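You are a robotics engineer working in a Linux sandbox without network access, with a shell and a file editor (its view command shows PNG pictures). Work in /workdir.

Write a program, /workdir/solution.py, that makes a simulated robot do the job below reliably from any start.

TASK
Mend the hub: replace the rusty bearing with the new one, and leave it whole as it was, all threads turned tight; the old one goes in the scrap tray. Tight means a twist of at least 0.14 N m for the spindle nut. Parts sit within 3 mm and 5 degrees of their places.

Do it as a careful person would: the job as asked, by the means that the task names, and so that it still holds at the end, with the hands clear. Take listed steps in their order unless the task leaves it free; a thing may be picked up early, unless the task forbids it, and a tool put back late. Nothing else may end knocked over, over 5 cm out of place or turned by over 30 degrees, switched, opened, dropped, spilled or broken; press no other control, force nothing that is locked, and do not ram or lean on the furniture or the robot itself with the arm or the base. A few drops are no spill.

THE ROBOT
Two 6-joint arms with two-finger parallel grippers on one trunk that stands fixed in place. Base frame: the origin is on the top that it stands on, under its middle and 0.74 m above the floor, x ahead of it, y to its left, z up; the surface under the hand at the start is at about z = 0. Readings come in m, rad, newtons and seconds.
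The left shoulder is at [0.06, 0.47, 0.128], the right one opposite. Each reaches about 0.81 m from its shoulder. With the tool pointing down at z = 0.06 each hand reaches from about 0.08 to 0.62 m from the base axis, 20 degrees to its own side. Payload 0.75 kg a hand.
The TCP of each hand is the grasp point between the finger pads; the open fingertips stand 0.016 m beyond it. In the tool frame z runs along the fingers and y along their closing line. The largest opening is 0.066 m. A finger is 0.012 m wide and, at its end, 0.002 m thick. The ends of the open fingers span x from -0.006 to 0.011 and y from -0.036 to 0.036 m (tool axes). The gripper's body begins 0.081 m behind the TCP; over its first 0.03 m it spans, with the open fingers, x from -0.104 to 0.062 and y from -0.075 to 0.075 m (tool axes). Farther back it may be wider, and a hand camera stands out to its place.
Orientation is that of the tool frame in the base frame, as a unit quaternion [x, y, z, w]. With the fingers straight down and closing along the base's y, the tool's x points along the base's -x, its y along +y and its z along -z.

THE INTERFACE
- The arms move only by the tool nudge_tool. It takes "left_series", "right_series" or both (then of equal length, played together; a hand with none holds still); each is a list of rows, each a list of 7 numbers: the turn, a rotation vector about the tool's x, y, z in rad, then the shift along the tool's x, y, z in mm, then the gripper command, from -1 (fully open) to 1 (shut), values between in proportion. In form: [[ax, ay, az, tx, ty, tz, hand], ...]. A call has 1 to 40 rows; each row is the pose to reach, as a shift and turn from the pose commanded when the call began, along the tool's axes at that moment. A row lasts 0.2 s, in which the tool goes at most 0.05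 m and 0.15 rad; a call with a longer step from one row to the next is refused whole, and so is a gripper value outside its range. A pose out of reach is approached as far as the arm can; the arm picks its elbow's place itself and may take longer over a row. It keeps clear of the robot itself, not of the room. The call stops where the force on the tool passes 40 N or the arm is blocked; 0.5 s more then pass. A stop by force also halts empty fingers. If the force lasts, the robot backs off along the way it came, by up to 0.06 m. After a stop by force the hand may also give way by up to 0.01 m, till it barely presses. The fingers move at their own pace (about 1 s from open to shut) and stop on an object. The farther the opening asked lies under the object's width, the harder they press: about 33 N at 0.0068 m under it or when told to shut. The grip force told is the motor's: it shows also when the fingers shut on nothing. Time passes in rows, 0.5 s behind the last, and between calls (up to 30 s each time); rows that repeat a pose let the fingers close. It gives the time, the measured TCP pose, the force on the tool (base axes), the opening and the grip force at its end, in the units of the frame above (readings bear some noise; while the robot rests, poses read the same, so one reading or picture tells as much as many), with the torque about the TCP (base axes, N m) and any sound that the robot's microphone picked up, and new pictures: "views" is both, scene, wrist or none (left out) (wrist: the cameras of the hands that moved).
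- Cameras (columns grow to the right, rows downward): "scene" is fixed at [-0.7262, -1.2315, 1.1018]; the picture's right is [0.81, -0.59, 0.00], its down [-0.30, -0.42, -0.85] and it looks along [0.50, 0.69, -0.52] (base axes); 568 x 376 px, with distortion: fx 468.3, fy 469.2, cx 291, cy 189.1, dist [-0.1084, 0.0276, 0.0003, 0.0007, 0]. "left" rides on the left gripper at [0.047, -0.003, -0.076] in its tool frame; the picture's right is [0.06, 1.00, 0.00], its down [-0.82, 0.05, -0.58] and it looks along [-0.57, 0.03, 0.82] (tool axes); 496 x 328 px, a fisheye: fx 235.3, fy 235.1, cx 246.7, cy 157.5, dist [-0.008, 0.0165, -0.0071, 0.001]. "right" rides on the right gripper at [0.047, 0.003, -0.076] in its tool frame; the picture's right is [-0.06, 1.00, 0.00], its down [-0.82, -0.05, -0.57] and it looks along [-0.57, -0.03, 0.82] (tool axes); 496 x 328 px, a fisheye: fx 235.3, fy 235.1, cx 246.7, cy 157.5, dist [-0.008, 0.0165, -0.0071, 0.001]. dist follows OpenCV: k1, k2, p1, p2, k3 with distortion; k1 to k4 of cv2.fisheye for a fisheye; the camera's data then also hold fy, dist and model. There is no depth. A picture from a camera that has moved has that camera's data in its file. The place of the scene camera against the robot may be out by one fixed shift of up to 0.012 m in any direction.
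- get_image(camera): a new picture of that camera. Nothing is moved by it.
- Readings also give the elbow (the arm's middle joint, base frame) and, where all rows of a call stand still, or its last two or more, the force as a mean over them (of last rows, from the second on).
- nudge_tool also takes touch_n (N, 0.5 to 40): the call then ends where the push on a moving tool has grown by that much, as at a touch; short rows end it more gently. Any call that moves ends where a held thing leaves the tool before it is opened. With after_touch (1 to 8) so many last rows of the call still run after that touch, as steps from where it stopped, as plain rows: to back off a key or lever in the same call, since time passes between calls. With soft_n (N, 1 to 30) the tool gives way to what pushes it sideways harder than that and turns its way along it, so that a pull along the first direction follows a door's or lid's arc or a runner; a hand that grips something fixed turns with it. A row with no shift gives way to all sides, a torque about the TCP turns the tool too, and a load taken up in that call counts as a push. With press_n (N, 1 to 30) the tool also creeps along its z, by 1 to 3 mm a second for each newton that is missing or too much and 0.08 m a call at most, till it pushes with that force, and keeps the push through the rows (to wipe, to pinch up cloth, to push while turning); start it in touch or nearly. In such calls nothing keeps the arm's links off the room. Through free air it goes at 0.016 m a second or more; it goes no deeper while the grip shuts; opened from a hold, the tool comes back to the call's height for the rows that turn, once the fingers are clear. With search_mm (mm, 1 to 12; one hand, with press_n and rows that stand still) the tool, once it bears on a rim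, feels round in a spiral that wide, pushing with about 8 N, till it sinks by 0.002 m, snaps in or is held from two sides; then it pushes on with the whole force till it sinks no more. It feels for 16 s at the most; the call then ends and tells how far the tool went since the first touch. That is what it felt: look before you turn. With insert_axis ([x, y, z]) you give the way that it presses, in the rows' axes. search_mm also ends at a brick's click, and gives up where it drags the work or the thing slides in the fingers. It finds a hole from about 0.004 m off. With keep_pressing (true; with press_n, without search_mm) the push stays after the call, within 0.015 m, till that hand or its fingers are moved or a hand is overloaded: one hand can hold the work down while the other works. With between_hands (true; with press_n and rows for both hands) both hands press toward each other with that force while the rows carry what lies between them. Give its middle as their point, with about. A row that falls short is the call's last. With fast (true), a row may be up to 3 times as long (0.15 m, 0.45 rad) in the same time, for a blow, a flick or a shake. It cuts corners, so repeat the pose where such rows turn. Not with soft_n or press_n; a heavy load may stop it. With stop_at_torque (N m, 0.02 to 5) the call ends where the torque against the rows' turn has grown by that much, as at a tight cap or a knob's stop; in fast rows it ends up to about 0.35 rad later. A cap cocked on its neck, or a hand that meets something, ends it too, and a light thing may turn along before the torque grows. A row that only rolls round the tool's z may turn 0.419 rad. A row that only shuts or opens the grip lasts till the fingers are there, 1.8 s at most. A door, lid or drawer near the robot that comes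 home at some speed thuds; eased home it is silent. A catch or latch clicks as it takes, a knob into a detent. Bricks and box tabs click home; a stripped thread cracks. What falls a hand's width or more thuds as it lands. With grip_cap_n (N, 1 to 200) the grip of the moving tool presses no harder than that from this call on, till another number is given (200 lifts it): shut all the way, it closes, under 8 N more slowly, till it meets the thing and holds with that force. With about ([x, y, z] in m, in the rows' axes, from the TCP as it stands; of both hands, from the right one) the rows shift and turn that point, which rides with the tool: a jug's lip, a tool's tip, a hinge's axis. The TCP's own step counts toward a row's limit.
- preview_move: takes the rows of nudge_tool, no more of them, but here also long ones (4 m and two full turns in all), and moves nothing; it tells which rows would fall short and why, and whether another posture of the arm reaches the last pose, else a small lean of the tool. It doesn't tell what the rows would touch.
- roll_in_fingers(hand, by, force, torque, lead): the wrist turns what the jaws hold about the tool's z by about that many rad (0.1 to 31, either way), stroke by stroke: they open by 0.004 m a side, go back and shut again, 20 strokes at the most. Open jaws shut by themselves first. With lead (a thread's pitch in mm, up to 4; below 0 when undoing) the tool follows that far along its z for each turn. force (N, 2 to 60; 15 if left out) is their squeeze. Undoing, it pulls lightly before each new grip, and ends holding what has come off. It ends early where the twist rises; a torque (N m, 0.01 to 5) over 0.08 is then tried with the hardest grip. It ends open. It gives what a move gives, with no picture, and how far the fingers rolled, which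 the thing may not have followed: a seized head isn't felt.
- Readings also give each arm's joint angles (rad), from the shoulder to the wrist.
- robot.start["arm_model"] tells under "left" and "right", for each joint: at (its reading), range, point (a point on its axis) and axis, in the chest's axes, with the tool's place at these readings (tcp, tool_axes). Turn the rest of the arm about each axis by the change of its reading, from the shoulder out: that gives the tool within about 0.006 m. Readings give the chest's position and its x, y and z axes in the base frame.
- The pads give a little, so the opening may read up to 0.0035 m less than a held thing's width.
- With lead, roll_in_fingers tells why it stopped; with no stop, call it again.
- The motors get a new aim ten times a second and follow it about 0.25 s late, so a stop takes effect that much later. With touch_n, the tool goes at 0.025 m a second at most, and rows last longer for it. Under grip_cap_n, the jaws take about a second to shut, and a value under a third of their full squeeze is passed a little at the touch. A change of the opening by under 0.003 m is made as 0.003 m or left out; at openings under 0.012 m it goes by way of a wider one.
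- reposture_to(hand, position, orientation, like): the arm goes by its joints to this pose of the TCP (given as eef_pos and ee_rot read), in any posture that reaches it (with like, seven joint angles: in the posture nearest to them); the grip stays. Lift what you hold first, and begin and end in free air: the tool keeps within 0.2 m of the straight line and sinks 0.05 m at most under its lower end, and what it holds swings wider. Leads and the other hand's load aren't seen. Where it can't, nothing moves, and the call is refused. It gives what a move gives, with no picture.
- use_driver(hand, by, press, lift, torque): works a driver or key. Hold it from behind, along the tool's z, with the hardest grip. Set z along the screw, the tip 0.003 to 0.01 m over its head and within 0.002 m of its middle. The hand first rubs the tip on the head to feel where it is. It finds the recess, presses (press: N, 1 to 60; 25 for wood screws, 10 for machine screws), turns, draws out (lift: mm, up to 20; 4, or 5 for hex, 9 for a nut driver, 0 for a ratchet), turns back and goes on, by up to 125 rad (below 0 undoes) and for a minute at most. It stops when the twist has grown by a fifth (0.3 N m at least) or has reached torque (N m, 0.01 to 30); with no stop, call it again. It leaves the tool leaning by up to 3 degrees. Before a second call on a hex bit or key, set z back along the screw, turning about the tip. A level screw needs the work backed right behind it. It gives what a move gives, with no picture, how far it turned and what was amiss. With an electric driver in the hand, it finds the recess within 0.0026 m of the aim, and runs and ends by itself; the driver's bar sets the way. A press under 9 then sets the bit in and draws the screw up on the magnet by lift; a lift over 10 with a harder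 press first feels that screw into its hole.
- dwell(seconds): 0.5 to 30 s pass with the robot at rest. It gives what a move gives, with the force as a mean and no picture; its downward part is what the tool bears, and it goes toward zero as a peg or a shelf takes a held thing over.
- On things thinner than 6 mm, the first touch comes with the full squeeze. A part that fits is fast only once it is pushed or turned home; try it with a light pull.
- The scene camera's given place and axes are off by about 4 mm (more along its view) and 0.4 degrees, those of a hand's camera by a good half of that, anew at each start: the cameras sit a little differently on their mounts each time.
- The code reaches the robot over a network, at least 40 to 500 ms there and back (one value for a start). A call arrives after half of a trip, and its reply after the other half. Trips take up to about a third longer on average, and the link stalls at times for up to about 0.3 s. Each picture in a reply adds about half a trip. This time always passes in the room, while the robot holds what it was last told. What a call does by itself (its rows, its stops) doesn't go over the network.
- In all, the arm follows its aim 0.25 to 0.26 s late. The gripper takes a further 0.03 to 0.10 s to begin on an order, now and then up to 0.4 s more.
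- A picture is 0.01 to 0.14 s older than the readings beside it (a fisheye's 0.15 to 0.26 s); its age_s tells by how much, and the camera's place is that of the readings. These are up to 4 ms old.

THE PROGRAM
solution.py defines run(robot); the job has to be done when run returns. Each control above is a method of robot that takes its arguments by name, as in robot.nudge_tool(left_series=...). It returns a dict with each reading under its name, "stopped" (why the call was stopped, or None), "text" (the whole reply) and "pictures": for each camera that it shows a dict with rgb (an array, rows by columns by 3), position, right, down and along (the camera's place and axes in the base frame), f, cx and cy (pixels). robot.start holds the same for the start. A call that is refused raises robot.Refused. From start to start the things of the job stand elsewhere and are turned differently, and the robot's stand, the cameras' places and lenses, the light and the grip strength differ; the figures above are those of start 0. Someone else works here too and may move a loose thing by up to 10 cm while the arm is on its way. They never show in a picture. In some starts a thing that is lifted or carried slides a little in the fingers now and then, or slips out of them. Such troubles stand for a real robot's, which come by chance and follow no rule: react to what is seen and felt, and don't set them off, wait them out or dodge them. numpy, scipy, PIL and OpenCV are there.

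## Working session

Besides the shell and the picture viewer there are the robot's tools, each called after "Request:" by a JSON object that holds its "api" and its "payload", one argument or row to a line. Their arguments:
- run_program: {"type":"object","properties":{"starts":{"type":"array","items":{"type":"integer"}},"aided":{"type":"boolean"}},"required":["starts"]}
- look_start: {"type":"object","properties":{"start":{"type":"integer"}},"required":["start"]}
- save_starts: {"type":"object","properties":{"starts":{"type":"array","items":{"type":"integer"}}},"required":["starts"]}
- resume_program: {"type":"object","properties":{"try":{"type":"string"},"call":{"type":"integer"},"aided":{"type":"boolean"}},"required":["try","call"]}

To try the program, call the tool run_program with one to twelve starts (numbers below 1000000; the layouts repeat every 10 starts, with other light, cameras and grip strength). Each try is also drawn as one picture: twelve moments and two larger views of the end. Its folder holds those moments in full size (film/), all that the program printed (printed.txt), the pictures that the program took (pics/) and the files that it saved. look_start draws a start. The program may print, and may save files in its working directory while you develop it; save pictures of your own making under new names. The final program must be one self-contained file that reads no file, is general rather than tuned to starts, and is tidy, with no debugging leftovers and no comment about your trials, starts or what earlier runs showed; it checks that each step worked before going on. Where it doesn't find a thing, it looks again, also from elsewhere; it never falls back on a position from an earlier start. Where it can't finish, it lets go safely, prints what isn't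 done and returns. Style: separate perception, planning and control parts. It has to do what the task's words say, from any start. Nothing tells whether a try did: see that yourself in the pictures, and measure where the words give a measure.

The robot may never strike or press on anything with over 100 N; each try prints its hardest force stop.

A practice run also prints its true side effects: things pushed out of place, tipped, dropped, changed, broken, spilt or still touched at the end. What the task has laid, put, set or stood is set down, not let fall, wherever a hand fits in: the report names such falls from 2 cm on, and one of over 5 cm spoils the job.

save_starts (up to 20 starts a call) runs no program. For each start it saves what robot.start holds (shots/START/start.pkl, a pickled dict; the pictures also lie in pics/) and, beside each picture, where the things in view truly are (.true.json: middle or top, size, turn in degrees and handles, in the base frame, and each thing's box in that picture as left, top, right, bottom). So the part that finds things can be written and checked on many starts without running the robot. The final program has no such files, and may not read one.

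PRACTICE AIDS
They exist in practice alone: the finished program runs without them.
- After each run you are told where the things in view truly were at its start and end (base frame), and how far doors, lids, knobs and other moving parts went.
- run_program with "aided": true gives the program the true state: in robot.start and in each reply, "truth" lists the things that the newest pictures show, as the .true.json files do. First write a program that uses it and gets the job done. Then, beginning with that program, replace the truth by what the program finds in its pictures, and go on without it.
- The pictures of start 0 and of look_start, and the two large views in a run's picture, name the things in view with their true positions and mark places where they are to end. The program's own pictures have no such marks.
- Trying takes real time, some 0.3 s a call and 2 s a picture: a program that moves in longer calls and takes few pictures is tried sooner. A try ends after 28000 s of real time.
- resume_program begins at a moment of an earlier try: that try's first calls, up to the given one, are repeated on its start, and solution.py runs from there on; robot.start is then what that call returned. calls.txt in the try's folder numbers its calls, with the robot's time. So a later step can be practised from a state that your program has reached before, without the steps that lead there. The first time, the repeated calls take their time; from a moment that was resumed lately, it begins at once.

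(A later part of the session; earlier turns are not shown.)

Request:
{"api": "run_program", "payload": {
  "starts": [73,74,75,76,77,78,79,80,81,82],
  "aided": true
}}

```text
start 73: the program ran to its end; ended at 1997 s after 1118 calls; force stops 0; side effects: none; picture: runs/086_start73/film.png
truly, at the start (base frame, m): new bearing middle [0.212, 0.185, 0.008], turned 31.0 degrees; four-stud hub middle [0.16, 0.05, 0.076], turned 90.0 degrees; red grease cap middle [0.16, 0.05, 0.125], turned 90.0 degrees; scrap tray top [0.024, -0.187, 0.004], turned 101.0 degrees; scrap tray middle [0.024, -0.187, 0.014], turned 101.0 degrees
truly, at the end (base frame, m): four-stud hub middle [0.161, 0.051, 0.076], turned 91.0 degrees; red grease cap middle [0.161, 0.051, 0.125], turned -101.0 degrees; rusty bearing middle [0.027, -0.194, 0.012], turned 107.0 degrees; scrap tray top [0.025, -0.186, 0.004], turned 101.0 degrees; scrap tray middle [0.025, -0.186, 0.014], turned 101.0 degrees
   SAB 55 cap left hand [-32.5 112.4 168.8] -> ([110.0, 153.0, 24.0], 99)
55 Mishap: the left arm was stopped on its way: SAB.
479 Mishap: the left arm was stopped on its way: stopped in row 7 (left hand): the held thing left the tool; the commanded pose is now the measured one.
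555 Mishap: the spacer is not where it was.
674 Mishap: a stud of the hub is not in the fingers.
   SAB 823 washer left hand [ 73.9  99.1 160.4] -> ([100.0, 91.0, 2.0], 0)
823 Mishap: the left arm was stopped on its way: SAB.
   SAB 912 nut left hand [  3.1   1.  151.1] -> ([-0.0, -3.0, 127.0], 0)
912 Mishap: the left arm was stopped: SAB.
=== finished 1118

start 74: the program ran to its end; ended at 1701 s after 928 calls; force stops 0; side effects: none; picture: runs/086_start74/film.png
truly, at the start (base frame, m): new bearing middle [0.132, -0.12, 0.008], turned 32.0 degrees; four-stud hub middle [0.14, 0.05, 0.076], turned -90.0 degrees; red grease cap middle [0.14, 0.05, 0.125], turned -90.0 degrees; hub leaflet middle [0.388, 0.146, 0.133], turned -81.0 degrees; scrap tray middle [0.085, 0.246, 0.014], turned -79.0 degrees
truly, at the end (base frame, m): four-stud hub middle [0.141, 0.05, 0.076], turned -97.0 degrees; small outer bearing middle [0.14, 0.05, 0.098], turned -97.0 degrees; spindle washer middle [0.145, 0.062, 0.122], turned 167.0 degrees; spindle nut middle [-0.052, 0.205, 0.008], turned 9.0 degrees; red grease cap middle [-0.029, 0.137, 0.018], turned 124.0 degrees; rusty bearing middle [0.081, 0.243, 0.012], turned -97.0 degrees; scrap tray top [0.085, 0.246, 0.004], turned -79.0 degrees; scrap tray middle [0.085, 0.246, 0.014], turned -79.0 degrees; hub leaflet middle [0.388, 0.146, 0.133], turned -81.0 degrees
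   SAB 356 rusty bearing left hand [-55.8 193.3  47.9] -> ([-58.0, 190.0, 12.0], 0)
356 Mishap: the left arm was stopped: SAB.
   SAB 454 spacer left hand [  0.5  -4.5 167.2] -> ([1.0, -3.0, 75.0], 0)
454 Mishap: the left arm was stopped: SAB.
   SAB 629 washer left hand [ -0.6   5.  153.7] -> ([2.0, 1.0, 119.0], 48)
629 Mishap: the left arm was stopped: SAB.
659 Mishap: the fingers do not find the washer.
751 Mishap: the washer is not to be seen.
831 Mishap: the washer is not to be seen.
923 Mishap: the washer is not to be seen.
=== TROUBLE 17 923 no more tries

start 75: the program ran to its end; ended at 1795 s after 976 calls; force stops 1, the hardest at 47 N; side effects: none; picture: runs/086_start75/film.png
truly, at the start (base frame, m): new bearing middle [0.183, -0.159, 0.008], turned 12.0 degrees; four-stud hub middle [0.14, 0.05, 0.076], turned -90.0 degrees; red grease cap middle [0.14, 0.05, 0.125], turned -90.0 degrees; scrap tray top [0.086, 0.222, 0.004], turned -100.0 degrees; hub leaflet middle [0.417, 0.171, 0.133], turned -105.0 degrees; scrap tray middle [0.086, 0.222, 0.014], turned -100.0 degrees
truly, at the end (base frame, m): four-stud hub middle [0.14, 0.05, 0.076], turned -91.0 degrees; red grease cap middle [0.14, 0.05, 0.125], turned 62.0 degrees; rusty bearing middle [0.084, 0.227, 0.012], turned -128.0 degrees; scrap tray top [0.086, 0.222, 0.004], turned -100.0 degrees; scrap tray middle [0.086, 0.222, 0.014], turned -100.0 degrees; hub leaflet middle [0.417, 0.171, 0.133], turned -105.0 degrees
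   SAB 88 cap left hand [ 65.4 141.  167.8] -> ([127.0, 44.0, 18.0], 0)
88 Mishap: the left arm was stopped on its way: SAB.
384 Mishap: the rusty bearing does not come up.
   SAB 473 new bearing right hand [  0.7   1.4 152. ] -> ([-2.0, 0.0, 53.0], 0)
473 Mishap: the right arm was stopped: SAB.
   SAB 562 spacer left hand [ -0.5  -3.7 165.1] -> ([-2.0, 0.0, 75.0], 0)
562 Mishap: the left arm was stopped: SAB.
   SAB 762 nut left hand [  1.4   1.2 161.3] -> ([-2.0, 0.0, 127.0], 0)
762 Mishap: the left arm was stopped: SAB.
=== finished 976

start 76: the program ran to its end; ended at 1637 s after 886 calls; force stops 0; side effects: none; picture: runs/086_start76/film.png
truly, at the start (base frame, m): new bearing middle [0.143, -0.106, 0.008], turned 159.0 degrees; four-stud hub middle [0.14, 0.05, 0.076], turned -90.0 degrees; red grease cap middle [0.14, 0.05, 0.125], turned -90.0 degrees; scrap tray top [0.069, 0.278, 0.004], turned -91.0 degrees; hub leaflet middle [0.432, 0.073, 0.133], turned -101.0 degrees; scrap tray middle [0.069, 0.278, 0.014], turned -91.0 degrees
truly, at the end (base frame, m): four-stud hub middle [0.141, 0.051, 0.076], turned -91.0 degrees; red grease cap middle [0.141, 0.051, 0.125], turned -99.0 degrees; rusty bearing middle [0.069, 0.283, 0.012], turned -99.0 degrees; scrap tray top [0.068, 0.278, 0.004], turned -91.0 degrees; scrap tray middle [0.068, 0.278, 0.014], turned -91.0 degrees; hub leaflet middle [0.432, 0.073, 0.133], turned -101.0 degrees
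   SAB 46 new bearing right hand [   7.  -155.5  179.8] -> ([-12.0, -158.0, 8.0], 0)
46 Mishap: the right arm was stopped on its way: SAB.
   SAB 377 spacer left hand [ 94.8 194.8  45.3] -> ([124.0, 169.0, 13.0], 90)
377 Mishap: the left arm was stopped on its way: SAB.
   SAB 682 nut left hand [-118.   108.   116.7] -> ([-116.0, 108.0, 8.0], 0)
682 Mishap: the left arm was stopped on its way: SAB.
=== finished 886

start 77: the program ran to its end; ended at 1195 s after 609 calls; force stops 0; side effects: hub inner worn was dropped, not set down; picture: runs/086_start77/film.png
truly, at the start (base frame, m): new bearing middle [0.247, -0.062, 0.008], turned 151.0 degrees; four-stud hub middle [0.14, 0.05, 0.076], turned -90.0 degrees; red grease cap middle [0.14, 0.05, 0.125], turned -90.0 degrees; scrap tray top [0.178, 0.32, 0.004], turned -70.0 degrees; scrap tray middle [0.178, 0.32, 0.014], turned -70.0 degrees; hub leaflet middle [0.427, 0.148, 0.133], turned -85.0 degrees
truly, at the end (base frame, m): new bearing middle [0.14, 0.05, 0.053], turned 57.0 degrees; bearing spacer middle [-0.034, 0.053, 0.012], turned -129.0 degrees; four-stud hub middle [0.144, -0.12, 0.036], turned -93.0 degrees; small outer bearing middle [0.144, -0.12, 0.058], turned -92.0 degrees; spindle washer middle [0.232, 0.191, 0.002], turned -175.0 degrees; spindle nut middle [0.033, 0.161, 0.008], turned -95.0 degrees; red grease cap middle [0.139, 0.182, 0.018], turned 49.0 degrees; rusty bearing middle [0.178, 0.322, 0.012], turned -70.0 degrees; scrap tray middle [0.178, 0.32, 0.014], turned -70.0 degrees; hub leaflet middle [0.427, 0.148, 0.133], turned -85.0 degrees
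   SAB 146 nut left hand [-107.2  110.3   38.6] -> ([-106.0, 110.0, 8.0], 0)
146 Mishap: the left arm was stopped on its way: SAB.
   SAB 343 rusty bearing left hand [ 38.5 271.4 185. ] -> ([39.0, 272.0, 12.0], 0)
343 Mishap: the left arm was stopped on its way: SAB.
   SAB 397 new bearing right hand [ 0.3  1.3 99.4] -> ([-0.0, -2.0, 62.0], 15)
397 Mishap: the right arm was stopped: SAB.
   SAB 475 spacer left hand [ -4.8   9.5 170.9] -> ([-172.0, 4.0, 12.0], 90)
475 Mishap: the left arm was stopped on its way: SAB.
523 Mishap: the left hand does not get to its place.
562 Mishap: the left hand does not get to its place.
583 Mishap: the spacer is not where it was.
604 Mishap: the left hand does not get to its place.
=== TROUBLE 14 604 no more tries

start 78: the program ran to its end; ended at 1436 s after 813 calls; force stops 0; side effects: none; picture: runs/086_start78/film.png
truly, at the start (base frame, m): new bearing middle [0.133, -0.157, 0.008], turned -139.0 degrees; four-stud hub middle [0.14, 0.05, 0.076], turned -90.0 degrees; red grease cap middle [0.14, 0.05, 0.125], turned -90.0 degrees; scrap tray top [0.139, 0.296, 0.004], turned -63.0 degrees; scrap tray middle [0.139, 0.296, 0.014], turned -63.0 degrees; hub leaflet middle [0.398, 0.047, 0.133], turned -101.0 degrees
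truly, at the end (base frame, m): four-stud hub middle [0.141, 0.051, 0.076], turned -90.0 degrees; red grease cap middle [0.141, 0.051, 0.125], turned -156.0 degrees; rusty bearing middle [0.139, 0.296, 0.012], turned -61.0 degrees; scrap tray top [0.136, 0.292, 0.004], turned -63.0 degrees; scrap tray middle [0.136, 0.292, 0.014], turned -63.0 degrees; hub leaflet middle [0.398, 0.047, 0.133], turned -101.0 degrees
   SAB 385 new bearing right hand [  0.8   1.3 157.4] -> ([6.0, 5.0, 53.0], 0)
385 Mishap: the right arm was stopped: SAB.
605 Mishap: the nut is not where it was.
=== finished 813

start 79: the program ran to its end; ended at 1713 s after 817 calls; force stops 0; side effects: hub inner worn was dropped, not set down; picture: runs/086_start79/film.png
truly, at the start (base frame, m): new bearing middle [0.158, -0.238, 0.008], turned -88.0 degrees; four-stud hub middle [0.14, 0.05, 0.076], turned -90.0 degrees; red grease cap middle [0.14, 0.05, 0.125], turned -90.0 degrees; scrap tray top [0.193, 0.287, 0.004], turned -74.0 degrees; hub leaflet middle [0.393, 0.109, 0.133], turned -90.0 degrees; scrap tray middle [0.193, 0.287, 0.014], turned -74.0 degrees
truly, at the end (base frame, m): 
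   SAB 140 nut left hand [-10.3  28.3 162.7] -> ([-90.0, 150.0, 8.0], 0)
140 Mishap: the left arm was stopped on its way: SAB.
   SAB 372 rusty bearing left hand [ 54.7 112.7 174.6] ->
372 Mishap: the left arm was stopped on its way: SAB.
472 Mishap: the rusty bearing is not to be seen.
583 Mishap: the rusty bearing is not to be seen.
694 Mishap: the rusty bearing is not to be seen.
812 Mishap: the rusty bearing is not to be seen.
=== TROUBLE 12 812 no more tries

start 80: the program ran to its end; ended at 133 s after 74 calls; force stops 0; side effects: none; picture: runs/086_start80/film.png
truly, at the start (base frame, m): new bearing middle [0.151, -0.19, 0.008], turned 143.0 degrees; four-stud hub middle [0.14, 0.05, 0.076], turned -90.0 degrees; red grease cap middle [0.14, 0.05, 0.125], turned -90.0 degrees; scrap tray top [0.054, 0.26, 0.004], turned -103.0 degrees; hub leaflet middle [0.447, 0.123, 0.133], turned -99.0 degrees; scrap tray middle [0.054, 0.26, 0.014], turned -103.0 degrees
truly, at the end (base frame, m): new bearing middle [0.151, -0.19, 0.008], turned 143.0 degrees; four-stud hub middle [0.14, 0.05, 0.076], turned -90.0 degrees; red grease cap middle [0.14, 0.05, 0.125], turned -90.0 degrees; scrap tray top [0.054, 0.26, 0.004], turned -103.0 degrees; scrap tray middle [0.054, 0.26, 0.014], turned -103.0 degrees; hub leaflet middle [0.447, 0.123, 0.133], turned -99.0 degrees
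27 Mishap: the scrap tray is not to be seen.
38 Mishap: the scrap tray is not to be seen.
49 Mishap: the scrap tray is not to be seen.
60 Mishap: the scrap tray is not to be seen.
71 Mishap: the scrap tray is not to be seen.
=== TROUBLE 1 71 no more tries

start 81: the program ran to its end; ended at 1819 s after 979 calls; force stops 0; side effects: none; picture: runs/086_start81/film.png
truly, at the start (base frame, m): new bearing middle [0.027, -0.176, 0.008], turned -72.0 degrees; four-stud hub middle [0.14, -0.05, 0.076], turned -90.0 degrees; red grease cap middle [0.14, -0.05, 0.125], turned -90.0 degrees; scrap tray top [0.164, 0.168, 0.004], turned -91.0 degrees; hub leaflet middle [0.416, 0.058, 0.133], turned -98.0 degrees; scrap tray middle [0.164, 0.168, 0.014], turned -91.0 degrees
truly, at the end (base frame, m): four-stud hub middle [0.139, -0.05, 0.076], turned -89.0 degrees; small outer bearing middle [0.14, -0.05, 0.098], turned -90.0 degrees; spindle washer middle [0.14, -0.05, 0.108], turned 114.0 degrees; spindle nut middle [0.14, -0.05, 0.118], turned 78.0 degrees; red grease cap middle [0.139, -0.05, 0.125], turned -89.0 degrees; rusty bearing middle [0.166, 0.166, 0.012], turned -81.0 degrees; scrap tray top [0.164, 0.168, 0.004], turned -91.0 degrees; scrap tray middle [0.164, 0.168, 0.014], turned -91.0 degrees; hub leaflet middle [0.416, 0.058, 0.133], turned -98.0 degrees
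   SAB 46 new bearing right hand [  91.5 -155.5   65.2] -> ([96.0, -145.0, 8.0], 0)
46 Mishap: the right arm was stopped on its way: SAB.
   SAB 203 nut right hand [  35.1 -222.4  162.6] -> ([36.0, -186.0, 8.0], 0)
203 Mishap: the right arm was stopped on its way: SAB.
   SAB 489 spacer right hand [ -0.8   4.  170.7] -> ([72.0, -144.0, 13.0], 90)
489 Mishap: the right arm was stopped on its way: SAB.
   SAB 712 washer right hand [  50.8 -202.8  157.5] -> ([79.0, -244.0, 2.0], 0)
712 Mishap: the right arm was stopped on its way: SAB.
=== finished 979

start 82: the program ran to its end; ended at 1227 s after 606 calls; force stops 0; side effects: none; picture: runs/086_start82/film.png
truly, at the start (base frame, m): new bearing middle [0.181, 0.196, 0.008], turned 2.0 degrees; four-stud hub middle [0.16, 0.05, 0.076], turned 90.0 degrees; red grease cap middle [0.16, 0.05, 0.125], turned 90.0 degrees; scrap tray top [0.132, -0.114, 0.004], turned 97.0 degrees
truly, at the end (base frame, m): new bearing middle [0.16, 0.05, 0.053], turned -118.0 degrees; bearing spacer middle [0.183, 0.415, 0.013], turned -41.0 degrees; four-stud hub middle [0.267, -0.117, 0.036], turned 91.0 degrees; small outer bearing middle [0.267, -0.117, 0.058], turned 90.0 degrees; spindle washer middle [0.133, 0.165, 0.002], turned -81.0 degrees; spindle nut middle [0.086, 0.176, 0.008], turned -174.0 degrees; red grease cap middle [0.283, 0.116, 0.018], turned -129.0 degrees; rusty bearing middle [0.124, -0.118, 0.012], turned 106.0 degrees; scrap tray top [0.132, -0.114, 0.004], turned 97.0 degrees; scrap tray middle [0.132, -0.114, 0.014], turned 97.0 degrees
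   SAB 192 washer left hand [-26.4 101.1 158.2] -> ([-22.0, 119.0, 2.0], 180)
192 Mishap: the left arm was stopped on its way: SAB.
399 Mishap: the left arm was stopped on its way: stopped in row 5 (left hand): the held thing left the tool; the commanded pose is now the measured one.
   SAB 488 spacer left hand [  0.4  -2.5 161.1] -> ([28.0, 369.0, 13.0], 90)
488 Mishap: the left arm was stopped: SAB.
538 Mishap: the left hand does not get to its place.
559 Mishap: the left hand does not get to its place.
580 Mishap: the left hand does not get to its place.
601 Mishap: the left hand does not get to its place.
=== TROUBLE 14 601 no more tries
```

```bash
cd /workdir && cp -r src tmp/src_086 && wc -l src/*.py && cat src/13_find.py && ls runs/086_start80 runs/086_start80/pics | head -60
```

```text
   108 src/00_head.py
   250 src/10_view.py
    33 src/11_hand.py
   118 src/12_parts.py
   201 src/13_find.py
   319 src/20_plan.py
   289 src/30_arm.py
   220 src/40_hand.py
   127 src/41_fit.py
   187 src/42_hub.py
   204 src/43_scout.py
   180 src/50_job.py
  2236 total


def fit(view, shape, guess, radius, depth, lean=0.01):
    """The best pose of a shape within radius of a guess and within depth of its height."""
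    spread = np.r_[[2 * radius] * 2, max(depth, 0.0005) / 2, lean, lean, 0.2]
    rough = [pose for spin in np.arange(0, shape.period or 0.1, 0.13)
             for pose in search(view, shape, replace(guess, axes=guess.axes @ turn(spin * UP)), radius, depth)]
    return best_of(refine(view, shape, pose, spread, Pose(guess.place, pose.axes))
                   for pose in sorted(rough, key=lambda pose: -pose.score)[:4])


def fit_leaning(view, base, tip, guess, radius, depth, lean):
    """A tall thing by its base and then by its tip, which shows how it leans."""
    low, high = base.points[:, 2].mean(), tip.points[:, 2].mean()
    foot = fit(view, base, guess, radius, depth, min(lean, 0.04))
    head = fit(view, tip, foot, 0.003 + (high - low) * lean, 0.0)
    axes = turn_between(foot.axes[:, 2], unit(head.along(high) - foot.along(low))) @ foot.axes
    return Pose(foot.along(low) - low * axes[:, 2], axes)


def fit_hub(view, guess, radius, depth, lean=0.03, spin=np.pi / 4, capped=False):
    """The hub by its flange and its top, which may be the cap; then by its studs as well."""
    base, top, tubes = HUB_RINGS[:2], HUB_RINGS[2:], HUB_TUBES
    if capped:
        lift = CAP.seat - HUB.seat
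        top = [(points + lift * UP, tangents) for points, tangents in CAP_RINGS]
        tubes = [(0.0, 0.026, FLANGE_TOP, 0.072), (0.0, 0.0215, 0.0, 0.028 + lift)]
    flange, tip, rims, whole = (Shape.of(*outlines, tubes=tubes) for outlines in
                                (base, top, [*base, *top], [*base, *top, *stud_outlines()]))
    spread = np.r_[[0.004] * 3, min(lean, 0.06), min(lean, 0.06), 0.1]
    poses = [fit(view, rims, guess, radius, depth, min(lean, 0.04))]
    if lean > 0.04:
        poses.append(fit_leaning(view, flange, tip, guess, radius, depth, lean))
        poses.append(fit_leaning(view, flange, tip, poses[-1], 0.004, 0.004, 0.06))
    return best_of(refine(view, whole, refine(view, whole, best_spin(view, whole, pose, spin), spread), spread)
                   for pose in poses)


def fit_part(view, part, guess, radius, depth, lean=0.02):
    """A part near a guess. Only where it stands upright is it tried at every spin."""
    if part is HUB:
        return fit_hub(view, guess, radius, depth)
    return fit(view, part.shape if guess.tilt < 1 else replace(part.shape, period=0.0), guess, radius, depth, lean)


def fit_twice(views, part, guesses, radius, depth):
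    """The pose of a part that two views agree on best. Parallax between them and a wrong colour count against it."""
    fits = sorted((fit_part(views[0], part, guess, radius, depth, 0.04) for guess in guesses), key=part.merit)
    shape, base = replace(part.shape, period=0.0), unit(views[1].camera.place - views[0].camera.place)
    agreed = []
    for first in fits[-24:]:
        second = fit(views[1], shape, first, 0.006, 0.002, 0.04)
        parallax = abs((part.middle(second) - part.middle(first)) @ base)
        doubt = 50 * max(parallax - 0.002, 0.0) + colour_doubt(views[0], part, first)
        agreed.append(replace(first, score=np.sqrt(first.score * second.score) - doubt))
    return max(agreed, key=part.merit)


def fit_seated(view, part, seat):
    """A part in its place round the spindle."""
    pose = fit(view, with_tubes(part.shape, SPINDLE_TUBES, part.seat), seat, 0.003, 0.006, 0.03)
    return replace(pose, score=pose.score - colour_doubt(view, part, pose))


def fit_held(view, part, guess, hand):
    """A part in the fingers of a hand: near a guess, unless it is seen much better slid or tipped."""
    shape, middle = replace(part.shape, period=0.0), part.middle(guess)
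    fits = [(0.0, fit(view, shape, guess, 0.004, 0.003, 0.02))]
    for angle in np.arange(-4, 5) * 0.2 if fits[0][1].score < SURE else []:
        spin = turn(angle * hand.axes[:, 1])
        pose = fit(view, shape, Pose(middle + spin @ (guess.place - middle), spin @ guess.axes), 0.007, 0.009, 0.03)
        _, y, z = part.middle(hand.local(pose))
        if abs(y) < 0.002 and z < FINGER_REACH + part.extent(pose.tilt):
            fits.append((0.08 + 0.2 * abs(angle), pose))
    return max(fits, key=lambda entry: entry[1].score - entry[0])[1]


def fit_fixture(view, guess, radius, depth, lean):
    """The bare fixture, by its plate and the spindle's tip."""
    rough = fit_leaning(view, BARE_PLATE, SPINDLE_TIP, guess, radius, depth, lean)
    return refine(view, FIXTURE, rough, np.r_[[0.004] * 3, 0.03, 0.03, 0.1])


def hide_stack(view, axis, places):
    """Leave the edges of the spindle's tip and of the parts known to be round it out of a view."""
    outlines, tubes = [(SPINDLE_TIP.points, SPINDLE_TIP.tangents)], list(SPINDLE_TUBES)
    for part, pose in places.items():
        outlines.append((pose.apply(part.shape.points) - axis, part.shape.tangents @ pose.axes.T))
        tubes += [(inner, outer, foot + part.seat, top + part.seat) for inner, outer, foot, top in part.shape.tubes]
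    stack = Shape.of(*outlines, tubes=tubes)
    view.hide_edges(stack, fit(view, stack, Pose(axis), 0.004, 0.003, 0.02))


def blobs(mask, least):
    """The cells of each patch of a mask that has some size, the largest first."""
    count, labels, stats, _ = cv2.connectedComponentsWithStats(mask.astype(np.uint8))
    order = sorted(range(1, count), key=lambda k: -stats[k, cv2.CC_STAT_AREA])
    return [np.argwhere(labels == k) for k in order if stats[k, cv2.CC_STAT_AREA] >= least]


def find_capped_hub(view):
    """The hub under the red patch that looks most like it."""
    red = (view.chroma[..., 0] > 0.55) & (view.chroma[..., 1] < 0.4 * view.chroma[..., 0]) & (view.usable > 0)
    places = [view.on_level(cells.mean(axis=0)[::-1], CAP.seat + 0.025) for cells in blobs(red, 150)[:3]]
    return best_of(fit_hub(view, Pose(at_height(place, HUB.seat)), 0.02, 0.015, 0.2, capped=True) for place in places)


def colour_doubt(view, part, pose):
    """How much the colour at a pose speaks against a part."""
    pixels = view.project(pose.apply(circle(0.8 * part.radius, part.height / 2)[0]))
    colours = sample(view.tint, pixels)[sample(view.usable, pixels) > 0.99]
    if not part.colour or not len(colours):
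        return 0.0
    colour = np.median(colours, axis=0)
    return 1.2 * max(norm(colour - np.clip(colour, *part.colour)) - 0.03, 0.0)


def oddness(view, z):
    """For each cell, from 0 to 1, how unlike bare wood it looks at a height."""
    shade = cv2.medianBlur(np.clip(view.bright, 0, 255).astype(np.uint8), 51)
    odd = np.maximum(np.linalg.norm(view.tint, axis=2) / 0.2, np.abs(np.log((view.bright + 5) / (shade + 5.0))) / 0.5)
    return sample((np.minimum(odd, 1) * view.usable).astype(np.float32), view.project(GRID + z * UP))


def peaks(values, least, allowed):
    """The places where a map is higher than all round, the highest first."""
    cells = np.argwhere((values >= cv2.dilate(values, np.ones((7, 7)))) & (values > least) & allowed)
    return [GRID[tuple(cell)] for cell in sorted(cells, key=lambda cell: -values[tuple(cell)])]


def find_upright(views, part, allowed):
    """The poses in which some view shows a part standing on the bench, the likeliest first."""
    poses, found, size = [], [], part.radius / CELL
    for view in views:
        odd = oddness(view, part.height / 2)
        patches = cv2.GaussianBlur(odd, (0, 0), 0.6 * size) - cv2.GaussianBlur(odd, (0, 0), 1.8 * size)
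        poses += [fit_part(view, part, Pose(place), 0.012, 0.012, 0.01) for place in peaks(patches, 0.08, allowed)[:8]]
    for pose in sorted(poses, key=lambda pose: -pose.score):
        if pose.score > 0.3 and all(apart(pose.place, other.place) > 0.03 for other in found):
            found.append(Pose(at_height(pose.place, 0.0), turn(pose.yaw * UP), pose.score))
    return found


def looks_of(view):
    """The colour of each cell just above the bench, and whether it is seen."""
    pixels = view.project(GRID + 0.01 * UP)
    return sample(np.dstack([view.chroma, 0.5 * np.log(view.bright + 6)]), pixels), sample(view.usable, pixels) > 0.99


def find_changes(earlier, views, part, allowed):
    """Where something of a part's size has appeared since the earlier looks from the same places."""
    change = seen = np.zeros(GRID.shape[:2])
    for (old, was_seen), view in zip(earlier, views):
        new, usable = looks_of(view)
        usable &= was_seen
        new -= np.median((new - old)[usable], axis=0)
        beyond = np.maximum(new - cv2.dilate(old, np.ones((3, 3))), cv2.erode(old, np.ones((3, 3))) - new)
        change = change + usable * np.clip(beyond.max(axis=2) / 0.15, 0, 1) * oddness(view, 0.01)
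        seen = seen + usable
    return peaks(cv2.GaussianBlur(change / np.maximum(seen, 1.5), (0, 0), 0.6 * part.radius / CELL), 0.08, allowed)


def find_tray(views):
    """The yellow tray's pose, with the share of its area that was seen as its score."""
    seen = yellow = np.zeros(GRID.shape[:2])
    for view in views:
        pixels = view.project(GRID + TRAY_HEIGHT * 0.8 * UP)
        usable, colour = sample(view.usable, pixels) > 0.99, sample(view.tint, pixels)
        seen, yellow = seen + usable, yellow + usable * (colour[..., 1] > 0.35) * (np.abs(colour[..., 0]) < 0.2)
    patches = blobs(closed(yellow > 0.45 * seen + 0.01, 0.01), 0.15 * TRAY_SIZE.prod() / CELL ** 2)
    if not patches:
        return Pose(np.zeros(3))
    middle, size, angle = cv2.minAreaRect(GRID[tuple(patches[0].T)][:, :2].astype(np.float32))
    yaw = np.radians(angle) + (size[0] < size[1]) * np.pi / 2
    return Pose(np.r_[middle, 0.0], turn(yaw * UP), float(np.prod(size) / TRAY_SIZE.prod()))


def free_wood(views, axis):
    """The cells that most views show as wood; round the hub, which hides them, one is enough."""
    seen = wood = np.zeros(GRID.shape[:2])
    for view in views:
        pixels = view.project(GRID)
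        usable, colour = sample(view.usable, pixels) > 0.99, sample(view.tint, pixels)
        seen, wood = seen + usable, wood + usable * (np.abs(colour) < [0.12, 0.16]).all(axis=2)
    return without_specks(~closed(wood <= 0.6 * seen * ~cells_round(axis, ROUND_FIXTURE), 0.01))


def without_specks(free):
    for cells in blobs(~free, 1):
        free[tuple(cells.T)] = len(cells) * CELL ** 2 < 0.003
    return free


def closed(mask, radius):
    size = 2 * round(radius / CELL) + 1
    disc = cv2.getStructuringElement(cv2.MORPH_ELLIPSE, (size, size))
    return cv2.morphologyEx(mask.astype(np.uint8), cv2.MORPH_CLOSE, disc) > 0


def cells_round(place, radius):
    return np.linalg.norm((GRID - place)[..., :2], axis=2) < radius
runs/086_start80:
calls.txt
film
film.png
fits.pkl
pics
printed.txt
solution.py
state_00.pkl
state_01.pkl
trace.txt

runs/086_start80/pics:
000_left.json
000_left.png
000_right.json
000_right.png
000_scene.json
000_scene.png
005_left.json
005_left.png
012_left.json
012_left.png
015_left.json
015_left.png
020_right.json
020_right.png
023_right.json
023_right.png
028_left.json
028_left.png
031_left.json
031_left.png
033_right.json
033_right.png
036_right.json
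036_right.png
042_left.json
042_left.png
045_left.json
045_left.png
047_right.json
047_right.png
050_right.json
050_right.png
056_left.json
056_left.png
059_left.json
059_left.png
061_right.json
061_right.png
064_right.json
064_right.png
070_left.json
070_left.png
073_left.json
073_left.png
075_right.json
075_right.png
078_right.json
```

```bash
cd /workdir && cat src/43_scout.py && cat runs/086_start80/printed.txt | head -30
```

```text
class Scout:
    """Moves the hands' cameras about to learn where things are."""

    def __init__(self, hands, bench):
        self.hands, self.bench = hands, bench
        self.earlier = []

    def nearest(self, place):
        return min(self.hands, key=lambda hand: apart(hand.chain.shoulder, place))

    def hand_for(self, place):
        """The hand that does the fine work on the spindle, if it reaches a place; else the other."""
        near = self.nearest(self.bench.axis)
        return near if apart(near.chain.shoulder, place) < 0.535 else self.nearest(place)

    def find_hub(self):
        lead_together({hand: Pose(at_height(hand.pose.place, max(hand.pose.place[2], 0.32)), hand.pose.axes)
                       for hand in self.hands}, 0.03)
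        stand_by(*self.hands)
        for x, y in ((0.15, 0.06), (0.25, 0.1), (0.15, 0.22)):
            for hand in self.hands:
                hand.move(leaning(hand, [x, hand.outward * y, 0.32]))
                hub = find_capped_hub(hand.look())
                if hub.score > SEEN:
                    self.bench.places[HUB] = hand.levelled(hub)
                stand_by(hand)
                if hub.score > SEEN:
                    return
        raise Trouble("the hub is not to be seen")

    def calibrate_on_hub(self, hand, goal):
        """Learn a hand's errors at a pose over the capped hub; the first look of all fixes the spindle's axis."""
        bench = self.bench
        for count in range(4):
            hand.settle(goal, 0.002)
            guess = Pose(at_height(bench.places[HUB].place, HUB.seat))
            hub = fit_hub(hand.look(), guess, 0.025, 0.015, 0.2, capped=True)
            if hub.score < SEEN:
                raise Trouble(f"the {hand.side} camera does not make out the hub")
            if bench.axis is None:
                bench.axis = at_height(hand.levelled(hub).place, 0.0)
            bench.places[HUB] = Pose(bench.seat(HUB).place, turn(hub.yaw * UP))
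            hand.calibrate(hub, bench.seat(HUB).place)
            if count and hub.score > SURE and hub.tilt < 0.02:
                break

    def calibrate_on_fixture(self, hand):
        hand.set_jaws(FULL_OPENING)
        for radius, lean in ((0.015, 0.12), (0.004, 0.04)):
            hand.travel(hand.over_spindle(SPINDLE_TOP + 0.02))
            fixture = fit_fixture(hand.look(), Pose(self.bench.axis), radius, radius, lean)
            if fixture.score < SEEN:
                raise Trouble(f"the {hand.side} camera does not make out the spindle")
            hand.calibrate(fixture, self.bench.axis)

    def survey(self):
        """Four views of the whole bench from above."""
        axis, views = self.bench.axis, []
        stand_by(*self.hands)
        for hand in self.hands:
            hand.move(leaning(hand, [axis[0], axis[1] / 2 + hand.outward * 0.11, 0.32]))
            views.append(hand.look())
            stand_by(hand)
            views.append(hand.look())
        return views

    def remember(self):
        """Keep how the bench looks, to tell later where a part has fallen."""
        self.earlier = [looks_of(view) for view in self.survey()]

    def map_bench(self):
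        """Find the bare wood, the tray and the new bearing."""
        bench, views = self.bench, self.survey()
        tray = find_tray(views)
        if tray.score < 0.6 and bench.tray is None:
            raise Trouble("the scrap tray is not to be seen")
        bench.free, bench.tray = free_wood(views, bench.axis), tray if tray.score >= 0.6 else bench.tray
        fresh = best_of(find_upright(views, FRESH, bench.open_to(FRESH)))
        if fresh.score > SEEN:
            bench.places[FRESH] = fresh
        else:
            self.locate(FRESH)
        for part in filter(bench.on_bench, bench.places):
            bench.free |= cells_round(bench.places[part].place, part.radius + 0.015) & ~tray_cells(bench.tray)
        bench.free = without_specks(bench.free)
        self.earlier = [looks_of(view) for view in views]

    def examine(self, part, guesses, radius, depth):
        """Look closely from two sides; the best of the guesses that is not some other part."""
        bench, top = self.bench, max(part.span(guess)[1] for guess in guesses)
        place = at_height(np.mean([part.middle(guess) for guess in guesses], axis=0), top)
        hand, views = self.hand_for(place), []
        hand.set_jaws(FULL_OPENING)
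        for goal in bench.planner().viewpoints(hand, place):
            hand.travel(goal, 0.004)
            views.append(hand.look_for(part))
        if not views:
            raise Trouble("there is no room to look")
        pose = fit_twice(views, part, guesses, radius, depth)
        for other, known in bench.places.items():
            alike = other.shape is part.shape or bench.on_bench(other) and other is not HUB
            if alike and norm(part.middle(pose) - other.middle(known)) < other.radius:
                return best_of([])
        return pose

    def examine_at(self, part, place, on_edge=False):
        """A washer on its edge looks like any straight edge, so it is sought like that only where it was left so."""
        tilts = part.rests[:1] if part is WASHER and not on_edge else part.rests
        guesses = [pose for tilt in tilts for pose in part.poses(place, tilt)]
        return self.examine(part, guesses, max(0.02, 0.6 * part.radius), 0.012)

    def see_seat(self, hand, part):
        """Look closely for a part in its place on the spindle; the slim spacer shows only from the side."""
        hand.set_jaws(FULL_OPENING)
        goal = hand.over_spindle(max(SPINDLE_TOP, part.seat + part.height) + 0.02)
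        hand.travel(goal.shifted(goal.axes @ [0.035, 0.0, 0.014]) if part is SPACER else goal, 0.003)
        return fit_seated(hand.look_for(part), part, self.bench.seat(part))

    def feel_seat(self, hand, part):
        """Close the fingers where an inner part belongs: to a camera, the bare spindle looks much like it."""
        hand.set_jaws(FULL_OPENING)
        hand.travel(hand.over_spindle(SPINDLE_TOP + 0.02), 0.002)
        hand.settle(hand.over_spindle(part.seat + part.grip + 0.004), 0.002, 0.01)
        hand.jaws(0.0)
        felt = hand.opening > 0.89 * part.width
        hand.jaws(FULL_OPENING)
        hand.move(hand.over_spindle(SPINDLE_TOP + 0.02), 0.01)
        return replace(self.bench.seat(part), score=0.5 * felt)

    def see_studs(self):
        """Note how the hub stands turned on the spindle, where it spins at a touch."""
        bench, hand = self.bench, self.nearest(self.bench.axis)
        hand.set_jaws(FULL_OPENING)
        hand.travel(hand.over_spindle(0.165), 0.003)
        hub = fit_hub(hand.look(), bench.places[HUB], 0.004, 0.004, capped=bench.seated(CAP))
        if hub.score > SEEN:
            bench.places[HUB].axes = turn(hub.yaw * UP)

    def spindle_looks(self, part):
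        """A part can hang on the spindle at any height, but askew only near the tip."""
        inner = part in (RUSTY, FRESH, SPACER) and self.bench.on_bench(HUB)
        perched = [pose for z in np.arange(part.seat + 0.01 * inner, SPINDLE_TOP + 0.006, 0.01)
                   for tilt in (np.arange(0.0, 0.9, 0.2) if z > 0.099 and part is not HUB else [0.0])
                   for pose in part.poses(self.bench.axis + z * UP, tilt)]
        yield partial(self.examine, part, perched, 0.01, 0.005)
        yield partial(self.feel_seat if inner else self.see_seat, self.nearest(self.bench.axis), part)

    def bench_looks(self, part):
        if self.bench.seated(HUB):
            self.see_studs()
        views, allowed = self.survey(), self.bench.open_to(part)
        standing = [pose.place for pose in find_upright(views, part, allowed)]
        for view in views:
            for post in self.bench.small_posts():
                view.hide_post(*post)
        for place in find_changes(self.earlier, views, part, allowed)[:4] + standing[:3]:
            yield partial(self.examine_at, part, place)

    def flange_looks(self, part):
        for angle in np.arange(np.pi / 4, 2 * np.pi, np.pi / 2) if HUB in self.bench.places else []:
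            yield partial(self.examine_at, part, self.bench.places[HUB].apply(0.046 * heading(angle) + FLANGE_TOP * UP))

    def locate(self, part):
        """Find a part that is not where it was thought to be: near there, on the spindle, the bench or the hub."""
        bench, best = self.bench, best_of([])
        last = bench.lost[part] = bench.places.pop(part, None) or bench.lost.get(part)
        expected = last is not None and apart(part.middle(last), bench.axis) < 0.015
        searches = [self.spindle_looks(part), self.bench_looks(part)][::1 if expected else -1]
        if last is not None and not expected:
            under = at_height(part.middle(last), part.span(last)[0])
            searches.insert(0, [partial(self.examine_at, part, under, last.tilt > ASKEW)])
        belief = partial(bench.belief, part, last=last)
        for look in chain(*searches, self.flange_looks(part)):
            with suppress(Trouble):
                best = max(best, look(), key=lambda pose: (pose.score > SEEN, belief(pose)))
            if belief(best) > SURE:
                break
        if best.score < SEEN:
            raise Trouble(f"the {part.name} is not to be seen")
        bench.places[part] = steadied(best)
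        if bench.seated(part):
            bench.places[part].place = bench.seat(part).place

    def confirm(self, hand, part):
        """Make sure that a part sits in its place on the spindle."""
        bench = self.bench
        bench.places[part] = self.see_seat(hand, part)
        if bench.places[part].score < (SURE if part is OUTER else SEEN) or not bench.seated(part):
            self.locate(part)
        if not bench.seated(part):
            raise Trouble(f"the {part.name} is not in its place")
        bench.places[part] = bench.seat(part)

    def see_tray(self, hand):
        """Look at the tray from above, and note if it has been moved; gives the view."""
        bench = self.bench
        hand.travel(grasp_over(bench.tray.place, 0.17, hand.chain.facing(bench.tray.place)), 0.01)
        view = hand.look()
        tray = find_tray([view])
        if 0.7 < tray.score < 1.4 and apart(tray.place, bench.tray.place) > 0.025:
            bench.tray = tray
        return view
27 Mishap: the scrap tray is not to be seen.
38 Mishap: the scrap tray is not to be seen.
49 Mishap: the scrap tray is not to be seen.
60 Mishap: the scrap tray is not to be seen.
71 Mishap: the scrap tray is not to be seen.
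=== TROUBLE 1 71 no more tries
```

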